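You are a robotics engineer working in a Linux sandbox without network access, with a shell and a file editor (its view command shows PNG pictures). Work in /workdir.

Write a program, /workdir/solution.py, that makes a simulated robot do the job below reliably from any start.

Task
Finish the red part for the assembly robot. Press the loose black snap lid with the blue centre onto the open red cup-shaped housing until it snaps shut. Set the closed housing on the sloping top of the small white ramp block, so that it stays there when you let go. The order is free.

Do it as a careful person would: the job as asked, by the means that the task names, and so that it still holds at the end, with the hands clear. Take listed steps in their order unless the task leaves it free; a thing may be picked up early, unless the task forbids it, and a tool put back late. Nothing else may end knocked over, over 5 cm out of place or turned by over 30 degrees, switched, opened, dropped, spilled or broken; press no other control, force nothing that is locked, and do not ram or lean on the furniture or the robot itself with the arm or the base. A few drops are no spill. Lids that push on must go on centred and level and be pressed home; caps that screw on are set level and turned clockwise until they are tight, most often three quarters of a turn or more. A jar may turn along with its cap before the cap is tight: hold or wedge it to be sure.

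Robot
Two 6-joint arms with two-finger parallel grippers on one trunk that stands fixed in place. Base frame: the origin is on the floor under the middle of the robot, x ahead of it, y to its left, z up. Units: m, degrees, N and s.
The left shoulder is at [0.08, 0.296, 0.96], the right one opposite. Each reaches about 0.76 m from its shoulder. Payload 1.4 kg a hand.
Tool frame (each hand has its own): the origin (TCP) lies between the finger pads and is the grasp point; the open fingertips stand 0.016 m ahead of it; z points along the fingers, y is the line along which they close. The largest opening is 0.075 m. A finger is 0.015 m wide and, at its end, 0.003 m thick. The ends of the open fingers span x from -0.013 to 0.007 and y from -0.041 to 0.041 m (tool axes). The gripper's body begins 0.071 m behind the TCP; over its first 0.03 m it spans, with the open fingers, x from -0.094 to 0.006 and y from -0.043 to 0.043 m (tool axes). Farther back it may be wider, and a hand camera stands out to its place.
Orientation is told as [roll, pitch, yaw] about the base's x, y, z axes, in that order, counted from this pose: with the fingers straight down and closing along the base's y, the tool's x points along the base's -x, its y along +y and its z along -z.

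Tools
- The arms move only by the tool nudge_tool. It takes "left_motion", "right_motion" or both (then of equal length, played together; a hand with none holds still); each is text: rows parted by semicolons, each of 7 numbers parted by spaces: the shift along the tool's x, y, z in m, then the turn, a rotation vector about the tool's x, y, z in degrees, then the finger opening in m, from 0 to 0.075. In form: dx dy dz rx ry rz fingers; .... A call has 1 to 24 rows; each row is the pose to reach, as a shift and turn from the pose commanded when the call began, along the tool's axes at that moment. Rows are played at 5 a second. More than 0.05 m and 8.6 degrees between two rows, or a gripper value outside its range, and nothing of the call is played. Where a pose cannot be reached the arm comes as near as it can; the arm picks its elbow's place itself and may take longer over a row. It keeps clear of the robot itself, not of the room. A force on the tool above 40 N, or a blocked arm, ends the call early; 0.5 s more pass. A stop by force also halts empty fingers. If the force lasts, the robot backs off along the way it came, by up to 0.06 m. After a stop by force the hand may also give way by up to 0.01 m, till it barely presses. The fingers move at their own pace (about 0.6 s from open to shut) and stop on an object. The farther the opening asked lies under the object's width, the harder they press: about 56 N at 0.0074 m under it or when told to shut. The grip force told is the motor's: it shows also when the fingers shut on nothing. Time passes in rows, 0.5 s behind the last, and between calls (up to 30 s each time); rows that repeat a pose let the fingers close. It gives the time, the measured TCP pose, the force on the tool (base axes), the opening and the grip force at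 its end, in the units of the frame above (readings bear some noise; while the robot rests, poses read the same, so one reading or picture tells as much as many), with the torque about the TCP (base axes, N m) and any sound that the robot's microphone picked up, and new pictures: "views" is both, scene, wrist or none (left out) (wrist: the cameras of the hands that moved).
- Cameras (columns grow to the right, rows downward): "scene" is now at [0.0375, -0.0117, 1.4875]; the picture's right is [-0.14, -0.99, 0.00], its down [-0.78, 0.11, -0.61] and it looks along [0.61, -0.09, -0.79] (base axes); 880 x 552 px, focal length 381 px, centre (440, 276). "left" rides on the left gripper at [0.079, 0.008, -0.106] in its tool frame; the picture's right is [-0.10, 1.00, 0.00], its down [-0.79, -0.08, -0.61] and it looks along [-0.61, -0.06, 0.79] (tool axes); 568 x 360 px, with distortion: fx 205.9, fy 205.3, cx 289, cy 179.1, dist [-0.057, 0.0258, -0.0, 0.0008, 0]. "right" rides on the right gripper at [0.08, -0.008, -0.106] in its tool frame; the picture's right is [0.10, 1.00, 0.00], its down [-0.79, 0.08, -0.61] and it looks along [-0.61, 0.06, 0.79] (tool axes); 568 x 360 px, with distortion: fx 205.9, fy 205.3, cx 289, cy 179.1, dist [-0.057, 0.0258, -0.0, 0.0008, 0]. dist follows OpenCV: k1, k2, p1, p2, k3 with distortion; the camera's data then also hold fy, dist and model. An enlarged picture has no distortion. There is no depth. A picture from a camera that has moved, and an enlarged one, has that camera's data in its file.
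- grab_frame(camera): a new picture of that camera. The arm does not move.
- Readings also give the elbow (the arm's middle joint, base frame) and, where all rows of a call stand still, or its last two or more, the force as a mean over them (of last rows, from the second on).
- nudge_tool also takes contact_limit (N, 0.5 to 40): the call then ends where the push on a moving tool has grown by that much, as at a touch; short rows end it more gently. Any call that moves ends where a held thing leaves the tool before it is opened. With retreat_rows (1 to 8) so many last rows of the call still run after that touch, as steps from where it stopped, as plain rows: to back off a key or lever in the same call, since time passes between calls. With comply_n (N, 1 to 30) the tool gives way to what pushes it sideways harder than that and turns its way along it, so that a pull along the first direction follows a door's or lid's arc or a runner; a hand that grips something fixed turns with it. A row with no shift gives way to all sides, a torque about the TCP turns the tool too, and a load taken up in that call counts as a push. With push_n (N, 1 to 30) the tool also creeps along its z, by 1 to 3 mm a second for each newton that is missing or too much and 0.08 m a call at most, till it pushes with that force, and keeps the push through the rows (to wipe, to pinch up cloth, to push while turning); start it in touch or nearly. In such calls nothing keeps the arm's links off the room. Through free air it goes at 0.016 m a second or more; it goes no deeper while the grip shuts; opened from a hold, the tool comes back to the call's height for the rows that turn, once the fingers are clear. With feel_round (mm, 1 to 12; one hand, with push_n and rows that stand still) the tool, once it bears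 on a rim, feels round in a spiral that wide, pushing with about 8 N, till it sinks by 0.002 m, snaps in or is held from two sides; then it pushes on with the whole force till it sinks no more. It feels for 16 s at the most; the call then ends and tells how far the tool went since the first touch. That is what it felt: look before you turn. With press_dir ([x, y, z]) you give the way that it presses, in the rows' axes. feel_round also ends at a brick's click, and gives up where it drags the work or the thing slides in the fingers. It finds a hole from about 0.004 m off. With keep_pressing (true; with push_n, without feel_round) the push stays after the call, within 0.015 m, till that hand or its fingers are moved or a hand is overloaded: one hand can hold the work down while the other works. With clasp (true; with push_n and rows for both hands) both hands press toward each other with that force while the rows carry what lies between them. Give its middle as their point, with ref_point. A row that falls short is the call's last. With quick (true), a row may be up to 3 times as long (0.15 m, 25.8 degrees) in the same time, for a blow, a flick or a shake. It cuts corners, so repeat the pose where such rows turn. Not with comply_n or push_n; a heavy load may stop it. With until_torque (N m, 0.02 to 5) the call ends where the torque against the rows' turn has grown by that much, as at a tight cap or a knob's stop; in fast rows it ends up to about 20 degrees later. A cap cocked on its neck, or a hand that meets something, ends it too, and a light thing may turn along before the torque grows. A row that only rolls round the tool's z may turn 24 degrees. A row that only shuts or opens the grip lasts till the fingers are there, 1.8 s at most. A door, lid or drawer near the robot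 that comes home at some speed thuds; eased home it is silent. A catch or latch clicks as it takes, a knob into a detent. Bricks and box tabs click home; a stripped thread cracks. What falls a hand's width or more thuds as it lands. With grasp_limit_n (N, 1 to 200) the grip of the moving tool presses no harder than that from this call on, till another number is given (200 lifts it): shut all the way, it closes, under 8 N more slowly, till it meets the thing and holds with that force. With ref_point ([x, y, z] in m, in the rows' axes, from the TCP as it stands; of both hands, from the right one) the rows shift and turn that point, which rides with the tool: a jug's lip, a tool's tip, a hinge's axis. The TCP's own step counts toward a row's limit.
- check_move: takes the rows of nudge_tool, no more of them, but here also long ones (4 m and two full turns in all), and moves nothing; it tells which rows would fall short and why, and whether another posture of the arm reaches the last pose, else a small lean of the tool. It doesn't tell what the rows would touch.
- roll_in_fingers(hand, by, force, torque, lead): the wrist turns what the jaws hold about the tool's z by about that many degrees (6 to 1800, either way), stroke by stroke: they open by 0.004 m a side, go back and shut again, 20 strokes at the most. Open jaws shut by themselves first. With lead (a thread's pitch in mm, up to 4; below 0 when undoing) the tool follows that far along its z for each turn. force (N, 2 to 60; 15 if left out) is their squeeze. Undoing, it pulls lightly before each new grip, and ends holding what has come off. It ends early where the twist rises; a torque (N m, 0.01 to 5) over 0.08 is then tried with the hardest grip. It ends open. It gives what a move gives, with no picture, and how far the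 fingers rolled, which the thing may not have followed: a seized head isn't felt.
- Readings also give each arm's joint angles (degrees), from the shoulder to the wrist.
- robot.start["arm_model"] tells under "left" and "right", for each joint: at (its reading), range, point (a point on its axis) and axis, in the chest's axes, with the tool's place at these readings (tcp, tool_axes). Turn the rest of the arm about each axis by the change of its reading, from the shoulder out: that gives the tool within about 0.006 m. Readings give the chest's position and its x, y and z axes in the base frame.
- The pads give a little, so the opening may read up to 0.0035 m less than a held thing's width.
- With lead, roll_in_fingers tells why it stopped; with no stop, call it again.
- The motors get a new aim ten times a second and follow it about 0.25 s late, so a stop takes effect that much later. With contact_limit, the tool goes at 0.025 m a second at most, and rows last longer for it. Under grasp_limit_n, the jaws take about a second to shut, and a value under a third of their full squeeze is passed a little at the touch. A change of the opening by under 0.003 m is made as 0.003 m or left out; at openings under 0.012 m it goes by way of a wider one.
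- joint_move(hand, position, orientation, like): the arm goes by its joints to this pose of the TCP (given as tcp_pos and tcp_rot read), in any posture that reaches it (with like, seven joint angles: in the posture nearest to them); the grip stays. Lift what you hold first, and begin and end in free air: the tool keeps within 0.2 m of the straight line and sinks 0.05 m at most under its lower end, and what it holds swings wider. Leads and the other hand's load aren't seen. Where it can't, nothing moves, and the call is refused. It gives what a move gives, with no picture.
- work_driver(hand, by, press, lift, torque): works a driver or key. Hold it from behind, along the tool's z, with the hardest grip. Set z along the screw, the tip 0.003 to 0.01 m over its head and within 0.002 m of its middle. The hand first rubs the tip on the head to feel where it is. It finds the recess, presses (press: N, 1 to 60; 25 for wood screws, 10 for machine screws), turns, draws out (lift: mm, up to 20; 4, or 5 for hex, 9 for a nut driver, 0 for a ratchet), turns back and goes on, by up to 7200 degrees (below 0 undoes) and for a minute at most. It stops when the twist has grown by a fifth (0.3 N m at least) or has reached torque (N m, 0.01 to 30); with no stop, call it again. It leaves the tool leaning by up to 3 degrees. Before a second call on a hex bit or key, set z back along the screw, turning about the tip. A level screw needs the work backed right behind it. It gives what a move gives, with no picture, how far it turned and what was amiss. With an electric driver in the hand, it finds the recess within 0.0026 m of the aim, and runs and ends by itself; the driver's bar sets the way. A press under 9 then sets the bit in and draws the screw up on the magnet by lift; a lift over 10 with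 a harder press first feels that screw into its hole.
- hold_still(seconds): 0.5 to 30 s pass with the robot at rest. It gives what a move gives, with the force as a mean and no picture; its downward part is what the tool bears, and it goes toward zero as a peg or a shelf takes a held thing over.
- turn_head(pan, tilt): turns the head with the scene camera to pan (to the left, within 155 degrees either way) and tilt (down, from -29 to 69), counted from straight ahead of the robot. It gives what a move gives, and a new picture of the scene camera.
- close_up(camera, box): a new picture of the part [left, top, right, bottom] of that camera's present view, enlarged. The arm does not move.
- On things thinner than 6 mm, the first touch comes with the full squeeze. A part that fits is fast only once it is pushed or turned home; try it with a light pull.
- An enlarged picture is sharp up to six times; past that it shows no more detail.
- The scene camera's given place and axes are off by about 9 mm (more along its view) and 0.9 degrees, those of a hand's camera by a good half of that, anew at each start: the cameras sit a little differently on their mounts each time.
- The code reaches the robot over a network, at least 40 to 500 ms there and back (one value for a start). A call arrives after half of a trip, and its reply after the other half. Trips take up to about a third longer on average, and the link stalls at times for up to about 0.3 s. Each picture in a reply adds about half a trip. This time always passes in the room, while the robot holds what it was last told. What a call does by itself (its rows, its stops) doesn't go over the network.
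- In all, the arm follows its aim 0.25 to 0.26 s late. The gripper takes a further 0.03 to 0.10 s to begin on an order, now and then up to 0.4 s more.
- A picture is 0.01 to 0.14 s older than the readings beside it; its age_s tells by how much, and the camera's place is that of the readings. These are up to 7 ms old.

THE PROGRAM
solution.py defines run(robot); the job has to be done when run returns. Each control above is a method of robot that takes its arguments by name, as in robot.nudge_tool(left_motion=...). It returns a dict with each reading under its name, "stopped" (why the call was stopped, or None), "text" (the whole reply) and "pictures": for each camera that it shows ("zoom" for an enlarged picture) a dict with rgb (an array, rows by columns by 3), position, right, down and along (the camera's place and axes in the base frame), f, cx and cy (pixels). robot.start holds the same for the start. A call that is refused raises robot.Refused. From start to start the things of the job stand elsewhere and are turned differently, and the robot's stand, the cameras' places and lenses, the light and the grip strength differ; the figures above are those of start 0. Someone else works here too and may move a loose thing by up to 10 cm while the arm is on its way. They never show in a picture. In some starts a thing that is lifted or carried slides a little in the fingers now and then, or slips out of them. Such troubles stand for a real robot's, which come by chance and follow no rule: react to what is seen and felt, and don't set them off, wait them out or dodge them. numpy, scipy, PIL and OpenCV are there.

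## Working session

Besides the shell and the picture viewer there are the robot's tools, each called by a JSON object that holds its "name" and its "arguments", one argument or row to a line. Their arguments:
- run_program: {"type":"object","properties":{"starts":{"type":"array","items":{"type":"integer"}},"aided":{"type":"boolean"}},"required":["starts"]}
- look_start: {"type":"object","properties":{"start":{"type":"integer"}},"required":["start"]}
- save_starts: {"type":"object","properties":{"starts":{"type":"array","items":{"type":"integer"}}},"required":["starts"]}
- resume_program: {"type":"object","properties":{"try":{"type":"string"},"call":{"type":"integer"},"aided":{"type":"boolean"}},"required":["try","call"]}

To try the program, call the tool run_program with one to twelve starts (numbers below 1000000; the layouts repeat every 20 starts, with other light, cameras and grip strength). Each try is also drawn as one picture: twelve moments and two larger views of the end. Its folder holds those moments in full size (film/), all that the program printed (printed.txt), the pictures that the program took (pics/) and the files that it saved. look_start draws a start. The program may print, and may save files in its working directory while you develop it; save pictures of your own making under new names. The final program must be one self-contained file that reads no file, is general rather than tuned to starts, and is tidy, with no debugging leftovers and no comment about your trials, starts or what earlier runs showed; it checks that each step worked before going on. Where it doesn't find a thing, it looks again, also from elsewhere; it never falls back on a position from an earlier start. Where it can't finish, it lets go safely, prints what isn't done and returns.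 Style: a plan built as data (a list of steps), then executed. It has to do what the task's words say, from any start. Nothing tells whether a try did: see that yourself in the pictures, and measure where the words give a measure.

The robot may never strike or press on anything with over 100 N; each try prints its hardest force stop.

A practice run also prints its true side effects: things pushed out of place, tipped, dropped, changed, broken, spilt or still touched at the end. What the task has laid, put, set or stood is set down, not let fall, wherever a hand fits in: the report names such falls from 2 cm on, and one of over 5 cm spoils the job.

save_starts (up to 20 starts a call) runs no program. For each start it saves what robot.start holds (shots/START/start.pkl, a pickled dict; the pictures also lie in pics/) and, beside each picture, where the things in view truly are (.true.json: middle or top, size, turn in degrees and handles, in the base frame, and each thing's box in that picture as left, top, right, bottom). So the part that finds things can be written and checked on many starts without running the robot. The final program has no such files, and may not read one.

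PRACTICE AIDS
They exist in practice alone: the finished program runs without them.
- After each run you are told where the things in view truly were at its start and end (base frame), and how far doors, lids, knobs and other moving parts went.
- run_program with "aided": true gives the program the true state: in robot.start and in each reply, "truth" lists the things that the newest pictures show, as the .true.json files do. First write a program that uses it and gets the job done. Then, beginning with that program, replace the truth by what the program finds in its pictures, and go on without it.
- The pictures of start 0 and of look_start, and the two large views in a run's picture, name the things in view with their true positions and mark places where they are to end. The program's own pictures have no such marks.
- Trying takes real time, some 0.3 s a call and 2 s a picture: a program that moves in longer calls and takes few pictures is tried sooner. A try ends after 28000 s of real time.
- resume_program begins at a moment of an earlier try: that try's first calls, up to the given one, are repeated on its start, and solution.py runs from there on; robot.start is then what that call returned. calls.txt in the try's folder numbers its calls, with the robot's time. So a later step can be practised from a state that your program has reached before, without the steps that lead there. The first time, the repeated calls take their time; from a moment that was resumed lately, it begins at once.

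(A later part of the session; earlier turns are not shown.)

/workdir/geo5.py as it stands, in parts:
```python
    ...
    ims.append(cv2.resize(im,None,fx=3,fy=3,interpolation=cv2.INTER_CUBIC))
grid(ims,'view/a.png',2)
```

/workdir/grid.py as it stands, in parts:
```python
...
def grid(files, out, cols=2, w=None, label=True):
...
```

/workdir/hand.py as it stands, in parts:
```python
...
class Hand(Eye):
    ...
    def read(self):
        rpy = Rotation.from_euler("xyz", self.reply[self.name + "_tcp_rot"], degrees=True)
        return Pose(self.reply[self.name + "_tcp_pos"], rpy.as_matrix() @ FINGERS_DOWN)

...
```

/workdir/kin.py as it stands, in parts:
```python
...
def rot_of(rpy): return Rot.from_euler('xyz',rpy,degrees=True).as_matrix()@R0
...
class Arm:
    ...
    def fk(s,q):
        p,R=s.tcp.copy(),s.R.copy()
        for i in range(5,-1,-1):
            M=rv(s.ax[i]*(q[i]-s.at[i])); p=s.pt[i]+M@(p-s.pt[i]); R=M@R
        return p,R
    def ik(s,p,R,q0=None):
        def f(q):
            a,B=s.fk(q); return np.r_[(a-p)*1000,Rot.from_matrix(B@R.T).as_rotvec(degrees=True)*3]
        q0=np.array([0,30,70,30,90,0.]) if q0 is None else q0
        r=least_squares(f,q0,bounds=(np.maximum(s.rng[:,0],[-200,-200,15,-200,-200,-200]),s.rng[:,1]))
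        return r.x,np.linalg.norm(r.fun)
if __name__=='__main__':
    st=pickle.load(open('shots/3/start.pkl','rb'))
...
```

{"name": "run_program", "arguments": {
  "starts": [4,24]
}}

```text
start 4: the program ran to its end; ended at 181 s after 217 calls; force stops 0; side effects: none; picture: runs/010_start4/film.png
truly, at the start (base frame, m): flanged housing middle [0.476, -0.007, 0.932], turned -179.0 degrees; steep ramp block middle [0.489, 0.139, 0.938], turned -36.0 degrees; card box middle [0.645, 0.338, 0.95], turned 21.0 degrees; snap lid middle [0.5, -0.174, 0.925], turned 0.0 degrees
truly, at the end (base frame, m): flanged housing middle [0.435, 0.057, 0.932], turned -178.0 degrees; steep ramp block middle [0.489, 0.139, 0.938], turned -36.0 degrees; snap lid middle [0.5, -0.174, 0.925], turned 0.0 degrees; workpiece middle [0.665, -0.344, 0.936], turned 120.0 degrees; blue kit tray middle [0.665, -0.369, 0.926], turned 0.0 degrees; card box middle [0.645, 0.338, 0.95], turned 21.0 degrees; workpiece middle [0.715, -0.344, 0.936], turned -160.0 degrees; workpiece middle [0.715, -0.394, 0.936], turned 160.0 degrees
truly, parts that move: bench scale tare button slides from 0 (shut) to 2 (open) mm: -0 at the start, -0 to -0 on the way, -0 at the end
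482  -0.0091  0.9123] lean [-0.  0.] 0.0
   pic 40  [ 0.482  -0.0091  0.9123] lean [-0.  0.] 0.0
   pic 41  [ 0.482  -0.0091  0.9123] lean [-0.  0.] 0.0
   pic 42  [ 0.482  -0.0091  0.9123] lean [-0.  0.] 0.0
   pic 43  [ 0.482  -0.0091  0.9123] lean [-0.  0.] 0.0
   pic 44  [ 0.482  -0.0091  0.9123] lean [-0.  0.] 0.0
   pic 45  [ 0.482  -0.0091  0.9123] lean [-0.  0.] 0.0
   pic 46  [ 0.482  -0.0091  0.9123] lean [-0.  0.] 0.0
   pic 47  [ 0.482  -0.0091  0.9123] lean [-0.  0.] 0.0
   pic 48  [ 0.482  -0.0091  0.9123] lean [-0.  0.] 0.0
   pic 49  [ 0.482  -0.0091  0.9123] lean [-0.  0.] 0.0
   pic 50  [ 0.482  -0.0091  0.9123] lean [-0.  0.] 0.0
   pic 51  [ 0.482  -0.0091  0.9123] lean [-0.  0.] 0.0
   pic 52  [ 0.482  -0.0091  0.9123] lean [-0.  0.] 0.0
   pic 53  [ 0.482  -0.0091  0.9123] lean [-0.  0.] 0.0
   pic 54  [ 0.482  -0.0091  0.9123] lean [-0.  0.] 0.0
   pic 55  [ 0.482  -0.0091  0.9123] lean [-0.  0.] 0.0
   pic 56  [ 0.482  -0.0091  0.9123] lean [-0.  0.] 0.0
   pic 57  [ 0.482  -0.0091  0.9123] lean [-0.  0.] 0.0
   pic 58  [ 0.482  -0.0091  0.9123] lean [-0.  0.] 0.0
   pic 59  [ 0.482  -0.0091  0.9123] lean [-0.  0.] 0.0
   pic 60  [ 0.482  -0.0091  0.9123] lean [-0.  0.] 0.0
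   pic 61  [ 0.482  -0.0091  0.9123] lean [-0.  0.] 0.0
   pic 62  [ 0.482  -0.0091  0.9123] lean [-0.  0.] 0.0
   pic 63  [ 0.482  -0.0091  0.9123] lean [-0.  0.] 0.0
   pic 64  [ 0.482  -0.0091  0.9123] lean [-0.  0.] 0.0
   pic 65  [ 0.482  -0.0091  0.9123] lean [-0.  0.] 0.0
   pic 66  [ 0.482  -0.0091  0.9123] lean [-0.  0.] 0.0
   pic 67  [ 0.482  -0.0091  0.9123] lean [-0.  0.] 0.0
   pic 68  [ 0.482  -0.0091  0.9123] lean [-0.  0.] 0.0
   pic 69  [ 0.482  -0.0091  0.9123] lean [-0.  0.] 0.0
   pic 70  [ 0.482  -0.0091  0.9123] lean [-0.  0.] 0.0
   pic 71  [ 0.482  -0.0091  0.9123] lean [-0.  0.] 0.0
   pic 72  [ 0.482  -0.0091  0.9123] lean [-0.  0.] 0.0
   pic 73  [ 0.482  -0.0091  0.9123] lean [-0.  0.] 0.0
   pic 74  [ 0.482  -0.0091  0.9123] lean [-0.  0.] 0.0
   r t153.2 at [ 0.4805 -0.0101  1.0003] miss [ 0.  -0.  11.4] 1.9 F [-8.8, -6.6, -4.5] w 0.075 0.1  
   r t153.9 at [ 0.481  -0.0104  0.9899] miss [ 0.5 -0.3 -3.5] 0.4 F [1.3, -0.2, 1.3] w 0.075 0.0  
   r t155.7 at [ 0.4806 -0.0108  0.9862] miss [-0.4 -0.4 -3.7] 0.5 F [-3.6, -2.8, -2.8] w 0.0 41.6  
   r t156.7 at [ 0.4809 -0.0769  0.9873] miss [ 0.4  3.2 -1.6] 1.1 F [7.4, 4.4, 3.7] w 0.0 42.1  
   r t157.6 at [ 0.4811 -0.0798  0.936 ] miss [0.6 0.3 1.1] 0.4 F [-0.3, -0.2, -0.5] w 0.0 41.7

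start 24: the program ran to its end; ended at 215 s after 216 calls; force stops 0; side effects: none; picture: runs/010_start24/film.png
truly, at the start (base frame, m): flanged housing middle [0.476, -0.007, 0.932], turned -179.0 degrees; steep ramp block middle [0.489, 0.139, 0.938], turned -36.0 degrees; card box middle [0.645, 0.338, 0.95], turned 21.0 degrees; bench scale tare button middle [0.594, -0.624, 0.939], slid to -0.0 (shut 0.0, open 0.002); snap lid middle [0.5, -0.174, 0.925], turned 0.0 degrees
truly, at the end (base frame, m): flanged housing middle [0.476, -0.007, 0.932], turned -179.0 degrees; steep ramp block middle [0.489, 0.139, 0.938], turned -36.0 degrees; snap lid middle [0.5, -0.174, 0.925], turned 0.0 degrees; workpiece middle [0.665, -0.344, 0.936], turned 120.0 degrees; blue kit tray middle [0.665, -0.369, 0.926], turned 0.0 degrees; card box middle [0.645, 0.338, 0.95], turned 21.0 degrees; workpiece middle [0.715, -0.344, 0.936], turned -160.0 degrees; workpiece middle [0.715, -0.394, 0.936], turned 160.0 degrees
truly, parts that move: bench scale tare button slides from 0 (shut) to 2 (open) mm: -0 at the start, -0 to -0 on the way, -0 at the end
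pic 41  [ 0.4821 -0.0064  0.9154] lean [ 1.  -0.6] 0.91
   pic 42  [ 0.482  -0.0062  0.9155] lean [ 1.  -0.7] 0.92
   pic 43  [ 0.482  -0.0064  0.9154] lean [ 1.  -0.7] 0.92
   pic 44  [ 0.4823 -0.0061  0.9153] lean [ 1.  -0.7] 0.91
   pic 45  [ 0.4826 -0.0065  0.9153] lean [ 0.9 -0.6] 0.92
   pic 46  [ 0.4827 -0.0065  0.9154] lean [ 0.9 -0.7] 0.91
   pic 47  [ 0.4832 -0.0072  0.9149] lean [ 0.9 -0.6] 0.9
   pic 48  [ 0.4835 -0.0077  0.9149] lean [ 0.8 -0.6] 0.92
   pic 49  [ 0.4837 -0.0081  0.915 ] lean [ 0.8 -0.6] 0.95
   pic 50  [ 0.4841 -0.0083  0.9146] lean [ 0.7 -0.5] 0.96
   pic 51  [ 0.4838 -0.0079  0.9146] lean [ 0.7 -0.6] 0.97
   pic 52  [ 0.4835 -0.0077  0.9145] lean [ 0.7 -0.5] 0.94
   pic 53  [ 0.4832 -0.007   0.9146] lean [ 0.8 -0.7] 0.95
   pic 54  [ 0.4828 -0.0066  0.9148] lean [ 0.8 -0.6] 0.97
   pic 55  [ 0.4828 -0.0065  0.9146] lean [ 0.7 -0.6] 0.96
   pic 56  [ 0.4829 -0.0065  0.9146] lean [ 0.8 -0.6] 0.96
   pic 57  [ 0.483  -0.0068  0.9147] lean [ 0.7 -0.7] 0.94
   pic 58  [ 0.4833 -0.0071  0.9145] lean [ 0.7 -0.7] 0.96
   pic 59  [ 0.4835 -0.0079  0.9147] lean [ 0.8 -0.6] 0.95
   pic 60  [ 0.484  -0.0082  0.9149] lean [ 0.9 -0.6] 0.94
   pic 61  [ 0.4839 -0.0086  0.915 ] lean [ 0.9 -0.6] 0.93
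   pic 62  [ 0.4838 -0.0084  0.9152] lean [ 1.  -0.6] 0.93
   pic 63  [ 0.4837 -0.0085  0.9153] lean [ 0.9 -0.6] 0.94
   pic 64  [ 0.4837 -0.0086  0.9151] lean [ 1.  -0.6] 0.94
   pic 65  [ 0.4835 -0.0084  0.9152] lean [ 0.9 -0.6] 0.94
   pic 66  [ 0.4833 -0.0083  0.9153] lean [ 1.  -0.6] 0.94
   pic 67  [ 0.4832 -0.0083  0.9154] lean [ 1.  -0.6] 0.93
   pic 68  [ 0.4833 -0.0083  0.9152] lean [ 1.  -0.6] 0.94
   pic 69  [ 0.4832 -0.0081  0.9152] lean [ 1.  -0.6] 0.92
   pic 70  [ 0.4827 -0.0075  0.9152] lean [ 1.  -0.6] 0.93
   pic 71  [ 0.4824 -0.0067  0.9152] lean [ 1.  -0.6] 0.95
   pic 72  [ 0.482  -0.0066  0.915 ] lean [ 1.  -0.6] 0.93
   pic 73  [ 0.482  -0.0061  0.9148] lean [ 0.8 -0.6] 0.96
   pic 74  [ 0.4823 -0.0061  0.9146] lean [ 0.8 -0.6] 0.96
   r t183.8 at [ 0.4805 -0.006   1.0044] miss [-0.3  1.2 13.2] 1.9 F [-6.2, -4.7, -2.7] w 0.075 0.1  
   r t184.7 at [ 0.48  -0.006  0.993] miss [-0.7  0.7 -3.5] 0.5 F [-8.9, -6.0, -3.7] w 0.075 0.0  
   r t186.4 at [ 0.4802 -0.0065  0.9921] miss [ 0.2 -0.5 -0.9] 0.3 F [-4.6, -4.3, -2.2] w 0.0 41.4  
   r t187.7 at [ 0.4821 -0.0768  0.9849] miss [ 1.3  0.4 -6.3] 0.7 F [9.8, 4.9, 5.3] w 0.0 41.2  
   r t188.8 at [ 0.4807 -0.0767  0.936 ] miss [-0.1  0.5 -1.2] 0.6 F [8.8, 5.1, 1.8] w 0.0 40.9
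```

```bash
cd /workdir && cat > id1.py <<'E'
import pickle,sys,numpy as np
from kin import *
import matplotlib; matplotlib.use('Agg'); import matplotlib.pyplot as plt
np.set_printoptions(precision=2,suppress=True,linewidth=200)
def jac(A,q):
    p,R=A.fk(q); J=[]
    for i in range(6):
        d=q.copy(); d[i]+=.01; a,B=A.fk(d)
        J.append(np.r_[a-p,Rot.from_matrix(B@R.T).as_rotvec()]/np.radians(.01))
    return np.array(J).T
def load(f):
    d=pickle.load(open(f,'rb')); A=Arm(d['model']['right']); out=[]
    for e in d['log']:
        q=np.array(e['right_joint angles'])[A.idx]
        qr,_=A.ik(np.array(e['right_tcp_pos']),rot_of(e['right_tcp_rot']),q)
        qc,_=A.ik(*e['cmd'],q)
        F=np.array(e.get('right_mean force',e['right_wrist_force']))
        tau=jac(A,qr).T@np.r_[F,e['right_ft_torque']]
        out.append(dict(e,q=q,qr=qr,qc=qc,tau=tau))
    return A,out
if __name__=='__main__':
  fig,ax=plt.subplots(4,6,figsize=(22,13))
  for n,f in enumerate(sys.argv[1:]):
    A,L=load(f)
    e=np.array([l['qc']-l['qr'] for l in L]); tau=np.array([l['tau'] for l in L]); qr=np.array([l['qr'] for l in L]); qc=np.array([l['qc'] for l in L])
    print('read-ik',np.mean([l['q']-l['qr'] for l in L],0),np.std([l['q']-l['qr'] for l in L],0))
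    for j in range(6):
        k,b=np.polyfit(np.radians(e[:,j]),tau[:,j],1); print(j,'k',-k,'zero at',np.degrees(-b/k),'res',np.std(tau[:,j]-k*np.radians(e[:,j])-b))
        ax[2*n,j].plot(e[:,j],tau[:,j],'.')
        ax[2*n+1,j].plot(e[4:-22,j],'.-'); ax[2*n+1,j].plot(qr[4:-22,j]-qr[4:-22,j].mean(),'.-');ax[2*n+1,j].grid()
    for l in L[-21:]: print(np.array(l['right_tcp_pos'])*1000,l['right_tcp_rot'],l.get('right_mean force'),l['qc']-l['qr'])
  plt.tight_layout(); plt.savefig('view/a.png',dpi=80)
E
python3 id1.py runs/010_start4/log.pkl runs/010_start24/log.pkl
```

```text
Traceback (most recent call last):
  File "/workdir/id1.py", line 3, in <module>
    import matplotlib; matplotlib.use('Agg'); import matplotlib.pyplot as plt
    ^^^^^^^^^^^^^^^^^
ModuleNotFoundError: No module named 'matplotlib'
```

```bash
cd /workdir && cat > plot.py <<'E'
import cv2,numpy as np
COL=[(200,80,0),(0,120,255),(0,160,0),(0,0,200),(160,0,160)]
def panel(series,title='',w=300,h=230,line=True):
    im=np.full((h,w,3),255,np.uint8)
    series=[(np.arange(len(s)),s) if not isinstance(s,tuple) else s for s in series]
    X=np.concatenate([s[0] for s in series]);Y=np.concatenate([s[1] for s in series])
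    x0,x1,y0,y1=X.min(),X.max()+1e-9,Y.min(),Y.max()+1e-9
    P=lambda x,y:(int(8+(x-x0)/(x1-x0)*(w-16)),int(h-14-(y-y0)/(y1-y0)*(h-30)))
    if y0<0<y1: cv2.line(im,P(x0,0),P(x1,0),(200,200,200))
    for k,(xs,ys) in enumerate(series):
        pts=[P(x,y) for x,y in zip(xs,ys)]
        for p in pts: cv2.circle(im,p,2,COL[k%5],-1)
        if line: cv2.polylines(im,[np.array(pts)],False,COL[k%5],1,cv2.LINE_AA)
    cv2.putText(im,f'{title} y[{y0:.2f},{y1:.2f}]',(2,11),0,.42,(0,0,0),1,cv2.LINE_AA); cv2.putText(im,f'x[{x0:.2f},{x1:.2f}]',(2,h-2),0,.4,(0,0,0),1,cv2.LINE_AA)
    cv2.rectangle(im,(0,0),(w-1,h-1),(0,0,0))
    return im
def save(rows,f='view/a.png'): cv2.imwrite(f,np.vstack([np.hstack(r) for r in rows]))
E
python3 - <<'E'
s=open('/workdir/id1.py').read()
s=s.replace("import matplotlib; matplotlib.use('Agg'); import matplotlib.pyplot as plt","from plot import *")
s=s.replace("  fig,ax=plt.subplots(4,6,figsize=(22,13))","  rows=[]")
s=s.replace("    for j in range(6):\n        k,b","    rows+=[[],[]]\n    for j in range(6):\n        k,b")
s=s.replace("ax[2*n,j].plot(e[:,j],tau[:,j],'.')","rows[-2].append(panel([(e[:,j],tau[:,j])],f'tau{j}',line=False))")
s=s.replace("ax[2*n+1,j].plot(e[4:-22,j],'.-'); ax[2*n+1,j].plot(qr[4:-22,j]-qr[4:-22,j].mean(),'.-');ax[2*n+1,j].grid()","rows[-1].append(panel([(np.diff(qr[4:-22,j]).clip(-1,1),e[5:-22,j])],'e vs dq',line=False))")
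s=s.replace("  plt.tight_layout(); plt.savefig('view/a.png',dpi=80)","  save(rows)")
open('/workdir/id1.py','w').write(s)
E
python3 id1.py runs/010_start4/log.pkl runs/010_start24/log.pkl
```

```text
read-ik [-0.   -0.02  0.03 -0.01 -0.   -0.01] [0.03 0.06 0.12 0.08 0.05 0.04]
0 k 51.980416489071196 zero at 0.02561344794111736 res 0.1443798917914582
1 k 23.920547108197578 zero at -0.8447470247366268 res 1.587357160224292
2 k 113.77677922002582 zero at 0.1347758376391917 res 1.6671978577496
3 k -66.05727889841215 zero at -0.13713282372911104 res 1.5805626649782323
4 k -5.237941960862037 zero at -0.11155248767677137 res 0.05893406229881138
5 k 7.523807571053631 zero at 0.06516832577985988 res 0.034963333841381956
[481.1 -79.8 936. ] [0.5, -25.9, 34.0] None [-0.16 -0.68  0.82 -0.38 -0.41 -0.34]
[480.8 -80.  934.8] [0.5, -26.0, 34.0] [5.14, 3.12, 3.39] [-0.15 -0.44  1.07 -0.76 -0.39 -0.34]
[480.8 -80.  934.6] [0.5, -26.2, 34.0] [5.44, 3.61, 5.2] [-0.14 -0.17  1.46 -1.23 -0.36 -0.34]
[480.7 -79.9 934.4] [0.5, -26.6, 34.0] [4.11, 2.34, 6.14] [-0.14  0.31  1.48 -1.33 -0.32 -0.36]
[480.4 -79.9 934. ] [0.4, -27.1, 34.1] [3.47, 2.04, 6.75] [-0.16  0.96  1.18 -1.16 -0.33 -0.31]
[480.5 -79.9 933.9] [0.4, -27.2, 34.1] [3.82, 2.31, 9.03] [-0.15  1.13  1.77 -1.84 -0.31 -0.31]
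[480.4 -79.9 933.6] [0.4, -27.6, 34.1] [2.67, 1.62, 10.26] [-0.13  1.64  1.73 -1.91 -0.26 -0.32]
[480.2 -79.6 933.5] [0.3, -28.0, 34.2] [0.95, 0.44, 10.6] [-0.19  2.15  1.73 -2.01 -0.29 -0.3 ]
[480.5 -80.  933.3] [0.3, -28.1, 34.1] [0.83, 1.26, 12.0] [-0.13  2.34  2.28 -2.64 -0.3  -0.34]
[480.6 -80.  933.1] [0.3, -28.6, 34.1] [-0.69, 0.53, 12.61] [-0.1   2.92  2.13 -2.58 -0.23 -0.34]
[480.5 -79.8 932.9] [0.3, -28.7, 34.1] [-1.3, 0.13, 14.41] [-0.12  3.15  2.62 -3.2  -0.23 -0.37]
[480.4 -79.8 933. ] [0.3, -28.7, 34.1] [-3.72, -1.67, 11.28] [-0.13  3.03  1.91 -2.36 -0.23 -0.38]
[480.3 -79.7 933.2] [0.3, -28.7, 34.1] [-5.68, -2.65, 7.72] [-0.14  2.91  1.21 -1.55 -0.24 -0.39]
[480.3 -79.7 933.3] [0.3, -28.7, 34.1] [-8.29, -3.95, 5.13] [-0.14  2.8   0.49 -0.71 -0.24 -0.39]
[480.5 -80.  933.5] [0.4, -28.3, 34.1] [-8.91, -3.93, 3.52] [-0.08  2.31  0.48 -0.63 -0.16 -0.31]
[480.4 -80.1 933.8] [0.4, -28.2, 34.1] [-9.12, -3.74, 1.87] [-0.08  2.17 -0.12  0.01 -0.17 -0.3 ]
[480.4 -80.2 934. ] [0.5, -27.9, 34.1] [-8.84, -4.0, 0.14] [-0.04  1.81 -0.35  0.29 -0.08 -0.26]
[480.7 -80.  934.2] [0.5, -27.6, 34.0] [-7.72, -3.66, -0.54] [-0.07  1.38 -0.47  0.55 -0.18 -0.35]
[481.  -80.1 934.6] [0.6, -26.9, 34.0] [-7.51, -2.77, -0.92] [-0.04  0.59  0.11  0.05 -0.14 -0.28]
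[480.7 -80.3 935.1] [0.6, -26.6, 34.0] [-6.3, -2.62, -2.17] [-0.05  0.33 -0.21  0.33 -0.18 -0.27]
[480.8 -80.2 939.3] [0.6, -26.6, 34.0] [-4.47, -1.48, -1.61] [-0.05  0.3  -0.12  0.27 -0.18 -0.28]
read-ik [-0.   -0.01  0.02 -0.02 -0.   -0.  ] [0.03 0.07 0.13 0.09 0.05 0.04]
0 k 55.455924686299454 zero at -0.010362510847467124 res 0.13358677364848956
1 k 3.264668086510212 zero at -4.259299163539126 res 1.5246902670901918
2 k 100.47142939418312 zero at -0.4681201939488776 res 1.4484471541641057
3 k -57.9527397328827 zero at 0.06315742661335556 res 1.4780481362544413
4 k -4.996323904351216 zero at -0.27669370174678437 res 0.05332996335489107
5 k 9.610352623737343 zero at -0.012076536575231686 res 0.032022680010552335
[480.7 -76.7 936. ] [-0.3, -24.8, 35.5] None [-0.16 -0.99  0.63 -0.48 -0.31 -0.3 ]
[480.4 -77.  935.1] [-0.3, -25.1, 35.5] [4.43, 2.39, 2.42] [-0.12 -0.54  0.56 -0.56 -0.26 -0.28]
[480.3 -77.  935. ] [-0.4, -25.2, 35.5] [5.97, 3.1, 4.75] [-0.16 -0.35  1.12 -1.2  -0.36 -0.32]
[480.3 -77.  934.8] [-0.4, -25.5, 35.5] [5.53, 3.13, 5.71] [-0.14  0.03  1.33 -1.48 -0.31 -0.32]
[480.5 -77.4 934.6] [-0.5, -25.9, 35.5] [5.16, 2.89, 7.0] [-0.1   0.52  1.32 -1.56 -0.34 -0.31]
[480.4 -77.3 934.2] [-0.5, -26.2, 35.5] [3.79, 2.67, 8.16] [-0.1   0.91  1.46 -1.8  -0.31 -0.33]
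[480.4 -77.3 934. ] [-0.5, -26.5, 35.5] [2.91, 2.07, 9.38] [-0.08  1.29  1.65 -2.08 -0.26 -0.33]
[480.3 -77.3 933.8] [-0.6, -26.8, 35.6] [2.35, 2.24, 10.66] [-0.1   1.72  1.78 -2.32 -0.29 -0.28]
[480.2 -77.6 933.5] [-0.6, -27.0, 35.6] [1.77, 1.43, 11.09] [-0.06  2.08  2.02 -2.73 -0.24 -0.25]
[480.  -77.6 933.3] [-0.7, -27.6, 35.6] [0.1, 0.69, 11.06] [-0.08  2.82  1.58 -2.42 -0.28 -0.31]
[480.2 -77.6 933.1] [-0.7, -27.6, 35.6] [-0.71, 0.16, 13.16] [-0.06  2.9   2.33 -3.25 -0.27 -0.29]
[480.1 -77.7 933.2] [-0.7, -27.6, 35.6] [-3.34, -1.03, 9.39] [-0.06  2.81  1.58 -2.4  -0.27 -0.29]
[479.9 -77.4 933.3] [-0.7, -27.6, 35.6] [-6.42, -2.92, 6.64] [-0.11  2.7   0.85 -1.57 -0.29 -0.33]
[480.  -77.7 933.5] [-0.7, -27.6, 35.6] [-7.56, -3.96, 3.59] [-0.07  2.62  0.12 -0.75 -0.27 -0.3 ]
[479.9 -77.4 933.7] [-0.6, -27.3, 35.6] [-7.57, -3.56, 2.87] [-0.09  2.23 -0.06 -0.49 -0.22 -0.29]
[480.  -77.4 934. ] [-0.5, -27.0, 35.6] [-7.18, -3.66, 1.15] [-0.06  1.83 -0.22 -0.25 -0.14 -0.25]
[479.5 -77.5 934.3] [-0.5, -26.8, 35.6] [-8.49, -4.2, -1.34] [-0.09  1.69 -0.79  0.26 -0.18 -0.26]
[479.5 -77.5 934.8] [-0.5, -26.3, 35.6] [-7.1, -3.64, -1.48] [-0.12  1.16 -0.63  0.14 -0.26 -0.26]
[480.5 -76.7 935.7] [-0.4, -26.2, 35.6] [-5.79, -2.71, -1.87] [-0.12  0.7  -0.6   0.46 -0.17 -0.25]
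[480.3 -77.3 938.9] [-0.4, -26.0, 35.6] [-5.64, -2.74, -2.19] [-0.07  0.61 -0.59  0.34 -0.18 -0.2 ]
[480.  -77.5 942. ] [-0.4, -25.8, 35.6] [-6.0, -2.71, -2.38] [-0.08  0.5  -0.57  0.23 -0.21 -0.19]
```

View /workdir/view/a.png

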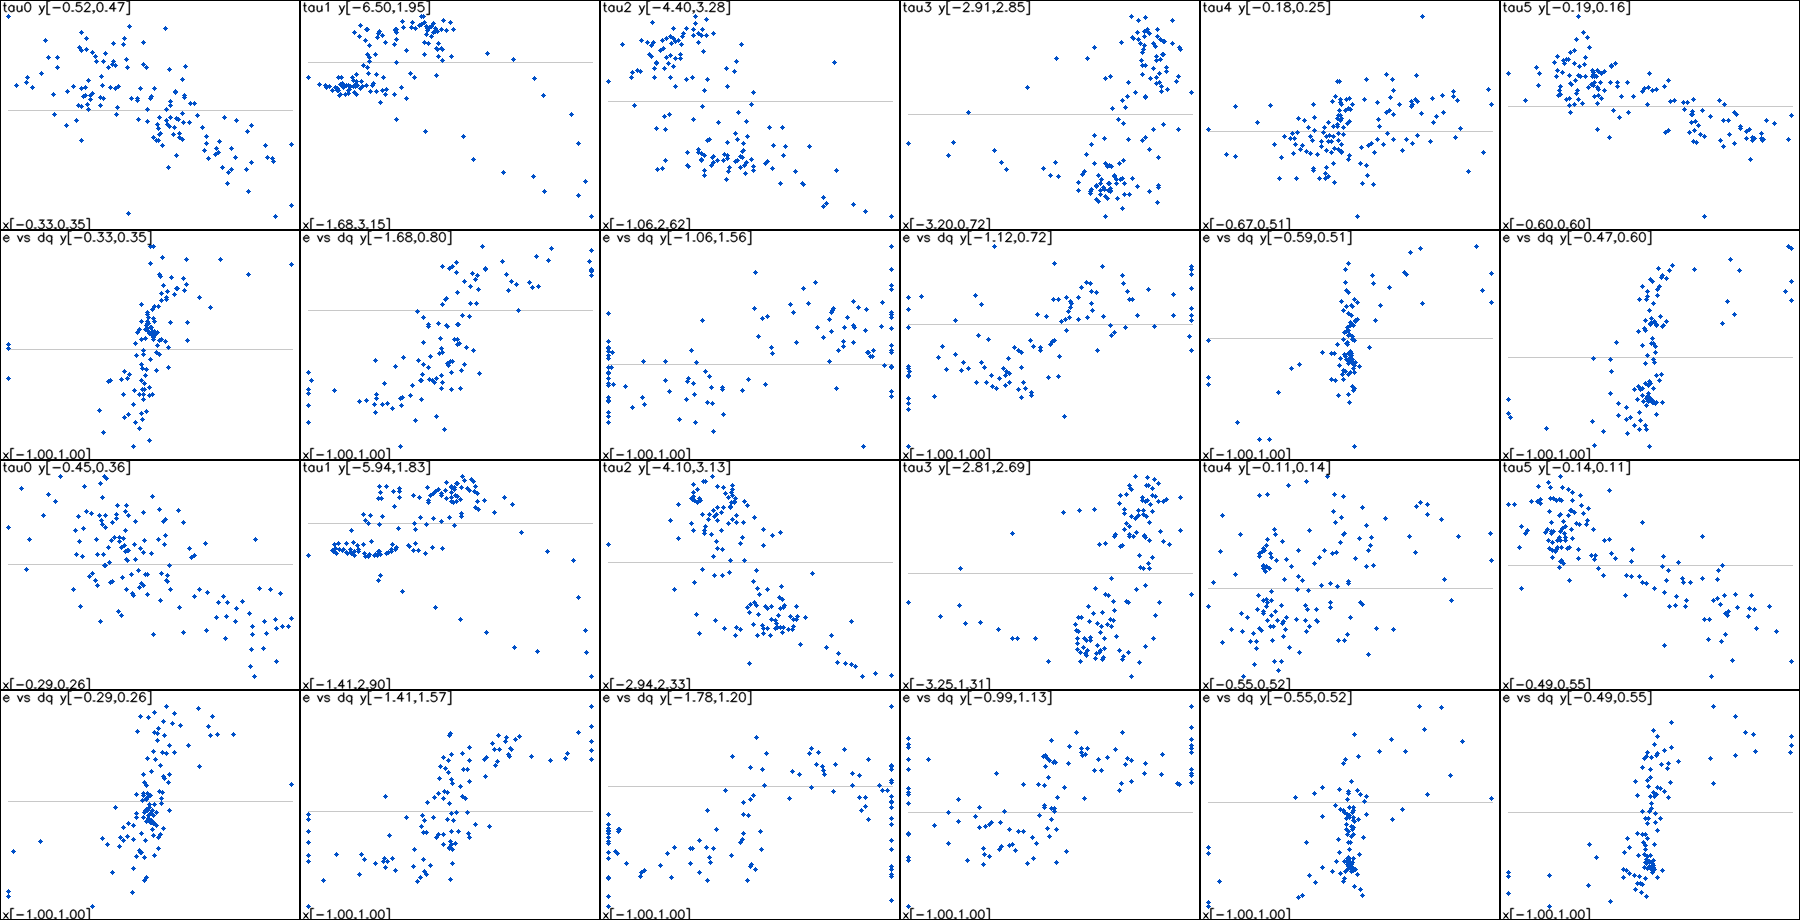

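```bash
cd /workdir && cat > id2.py <<'E'
from id1 import *
for f in sys.argv[1:]:
    A,L=load(f); L=L[5:]
    L=[l for l in L if 'right_mean force' in l]
    e=np.radians([l['qc']-l['qr'] for l in L]); F=np.array([np.r_[l['right_mean force'],l['right_ft_torque']] for l in L])
    X=np.c_[e,np.ones(len(e))]
    M=np.linalg.lstsq(X,F,rcond=None)[0]; print(M.T); print('res',(X@M-F).std(0))
    J=jac(A,L[10]['qr']); print('J^-T K',); print(-np.linalg.inv(J.T)@np.diag([80,80,80,10,10,10]))
    print('pinv Jp',); print(-np.linalg.pinv(J[:3].T)@np.diag([80,80,80,10,10,10]))
    print(J)
    for l in L[-20:]:
        print(np.array(l['right_mean force']),np.array(l['right_ft_torque']), -np.linalg.inv(J.T)@(np.array([80,80,80,10,10,10])*np.radians(l['qc']-l['qr'])))
E
python3 id2.py runs/010_start24/log.pkl
```

```text
[[ 168.83 -290.72  -67.39 -294.43   95.48   -1.45    1.34]
 [  13.61 -187.62  -40.83 -192.98   64.06  -45.93    0.91]
 [  58.23  -28.15  -43.21 -282.91   59.18  -25.87    0.58]
 [  -0.82    0.74    0.25    1.88    4.16   -1.91   -0.  ]
 [  -0.81   -1.47   -0.83   -2.95    2.85   -0.55    0.  ]
 [  -1.16    0.25    1.33    1.87    2.35    7.28    0.01]]
res [2.54 1.8  1.4  0.02 0.03 0.02]
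J^-T K
[[  95.74 -403.19  691.16  -35.94    5.15   10.8 ]
 [-137.68 -280.9   481.68  -25.18   -7.41  -15.53]
 [  -0.    -91.18  478.87  -48.46   -0.     -0.  ]
 [  23.28   69.35 -130.24   13.32    8.66   -0.91]
 [  16.19 -100.01  188.62  -19.29    6.02   -0.63]
 [   5.34    0.95   -1.69    0.15    4.59    9.63]]
pinv Jp
[[  80.61  -93.02  106.73   23.86   -3.25    0.92]
 [-115.77  -64.14   73.81   16.48    4.76   -1.22]
 [  -0.12  138.62   46.08   -4.21   -0.05   -0.  ]]
[[-0.29  0.   -0.16 -0.19  0.09 -0.03]
 [ 0.42  0.   -0.11 -0.13 -0.14  0.04]
 [ 0.   -0.49 -0.31 -0.06  0.   -0.  ]
 [-0.   -0.57 -0.57 -0.57 -0.74  0.36]
 [-0.    0.82  0.82  0.82 -0.52  0.24]
 [ 1.   -0.    0.   -0.   -0.43 -0.9 ]]
[4.43 2.39 2.42] [ 0.   -0.06 -0.05] [10.67  8.05  6.04 -2.15  2.93 -0.11]
[5.97 3.1  4.75] [-0.06  0.08 -0.07] [16.3  12.14 10.9  -3.35  4.61 -0.14]
[5.53 3.13 5.71] [-0.06  0.07 -0.05] [16.42 12.14 12.3  -3.43  4.75 -0.14]
[5.16 2.89 7.  ] [-0.07  0.05 -0.07] [13.03  9.63 11.55 -2.83  3.92 -0.12]
[3.79 2.67 8.16] [-0.08  0.06 -0.08] [12.14  9.01 12.31 -2.73  3.78 -0.12]
[2.91 2.07 9.38] [-0.06  0.1  -0.11] [11.92  8.79 13.52 -2.74  3.84 -0.12]
[ 2.35  2.24 10.66] [-0.1   0.07 -0.06] [10.59  7.92 14.11 -2.59  3.59 -0.11]
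[ 1.77  1.43 11.09] [-0.06  0.11 -0.07] [11.34  8.27 15.91 -2.78  3.92 -0.1 ]
[ 0.1   0.69 11.06] [-0.03  0.   -0.03] [ 0.58  0.86 10.8  -0.82  1.06 -0.09]
[-0.71  0.16 13.16] [-0.04  0.02 -0.12] [ 9.5   7.03 17.58 -2.59  3.65 -0.11]
[-3.34 -1.03  9.39] [-0.06  0.   -0.07] [ 0.65  0.84 10.78 -0.81  1.07 -0.08]
[-6.42 -2.92  6.64] [-0.01 -0.07 -0.04] [-8.06 -5.04  4.12  0.9  -1.45 -0.07]
[-7.56 -3.96  3.59] [-0.02 -0.07 -0.07] [-16.74 -11.25  -2.56   2.67  -3.98  -0.04]
[-7.57 -3.56  2.87] [-0.03 -0.02 -0.02] [-16.34 -10.92  -3.67   2.66  -3.97  -0.04]
[-7.18 -3.66  1.15] [ 0.03 -0.02 -0.04] [-15.49 -10.45  -4.51   2.61  -3.85  -0.02]
[-8.49 -4.2  -1.34] [ 0.08 -0.1  -0.03] [-21.87 -14.78  -9.55   3.86  -5.7   -0.02]
[-7.1  -3.64 -1.48] [ 0.04 -0.02 -0.01] [-16.13 -10.68  -7.24   2.79  -4.21  -0.04]
[-5.79 -2.71 -1.87] [-0.01 -0.04 -0.05] [-12.67  -8.28  -6.49   2.24  -3.39  -0.04]
[-5.64 -2.74 -2.19] [ 0.02 -0.04 -0.01] [-11.83  -7.87  -6.2    2.11  -3.17  -0.03]
[-6.   -2.71 -2.38] [ 0.04 -0.03 -0.01] [-10.68  -7.04  -5.73   1.89  -2.86  -0.03]
```

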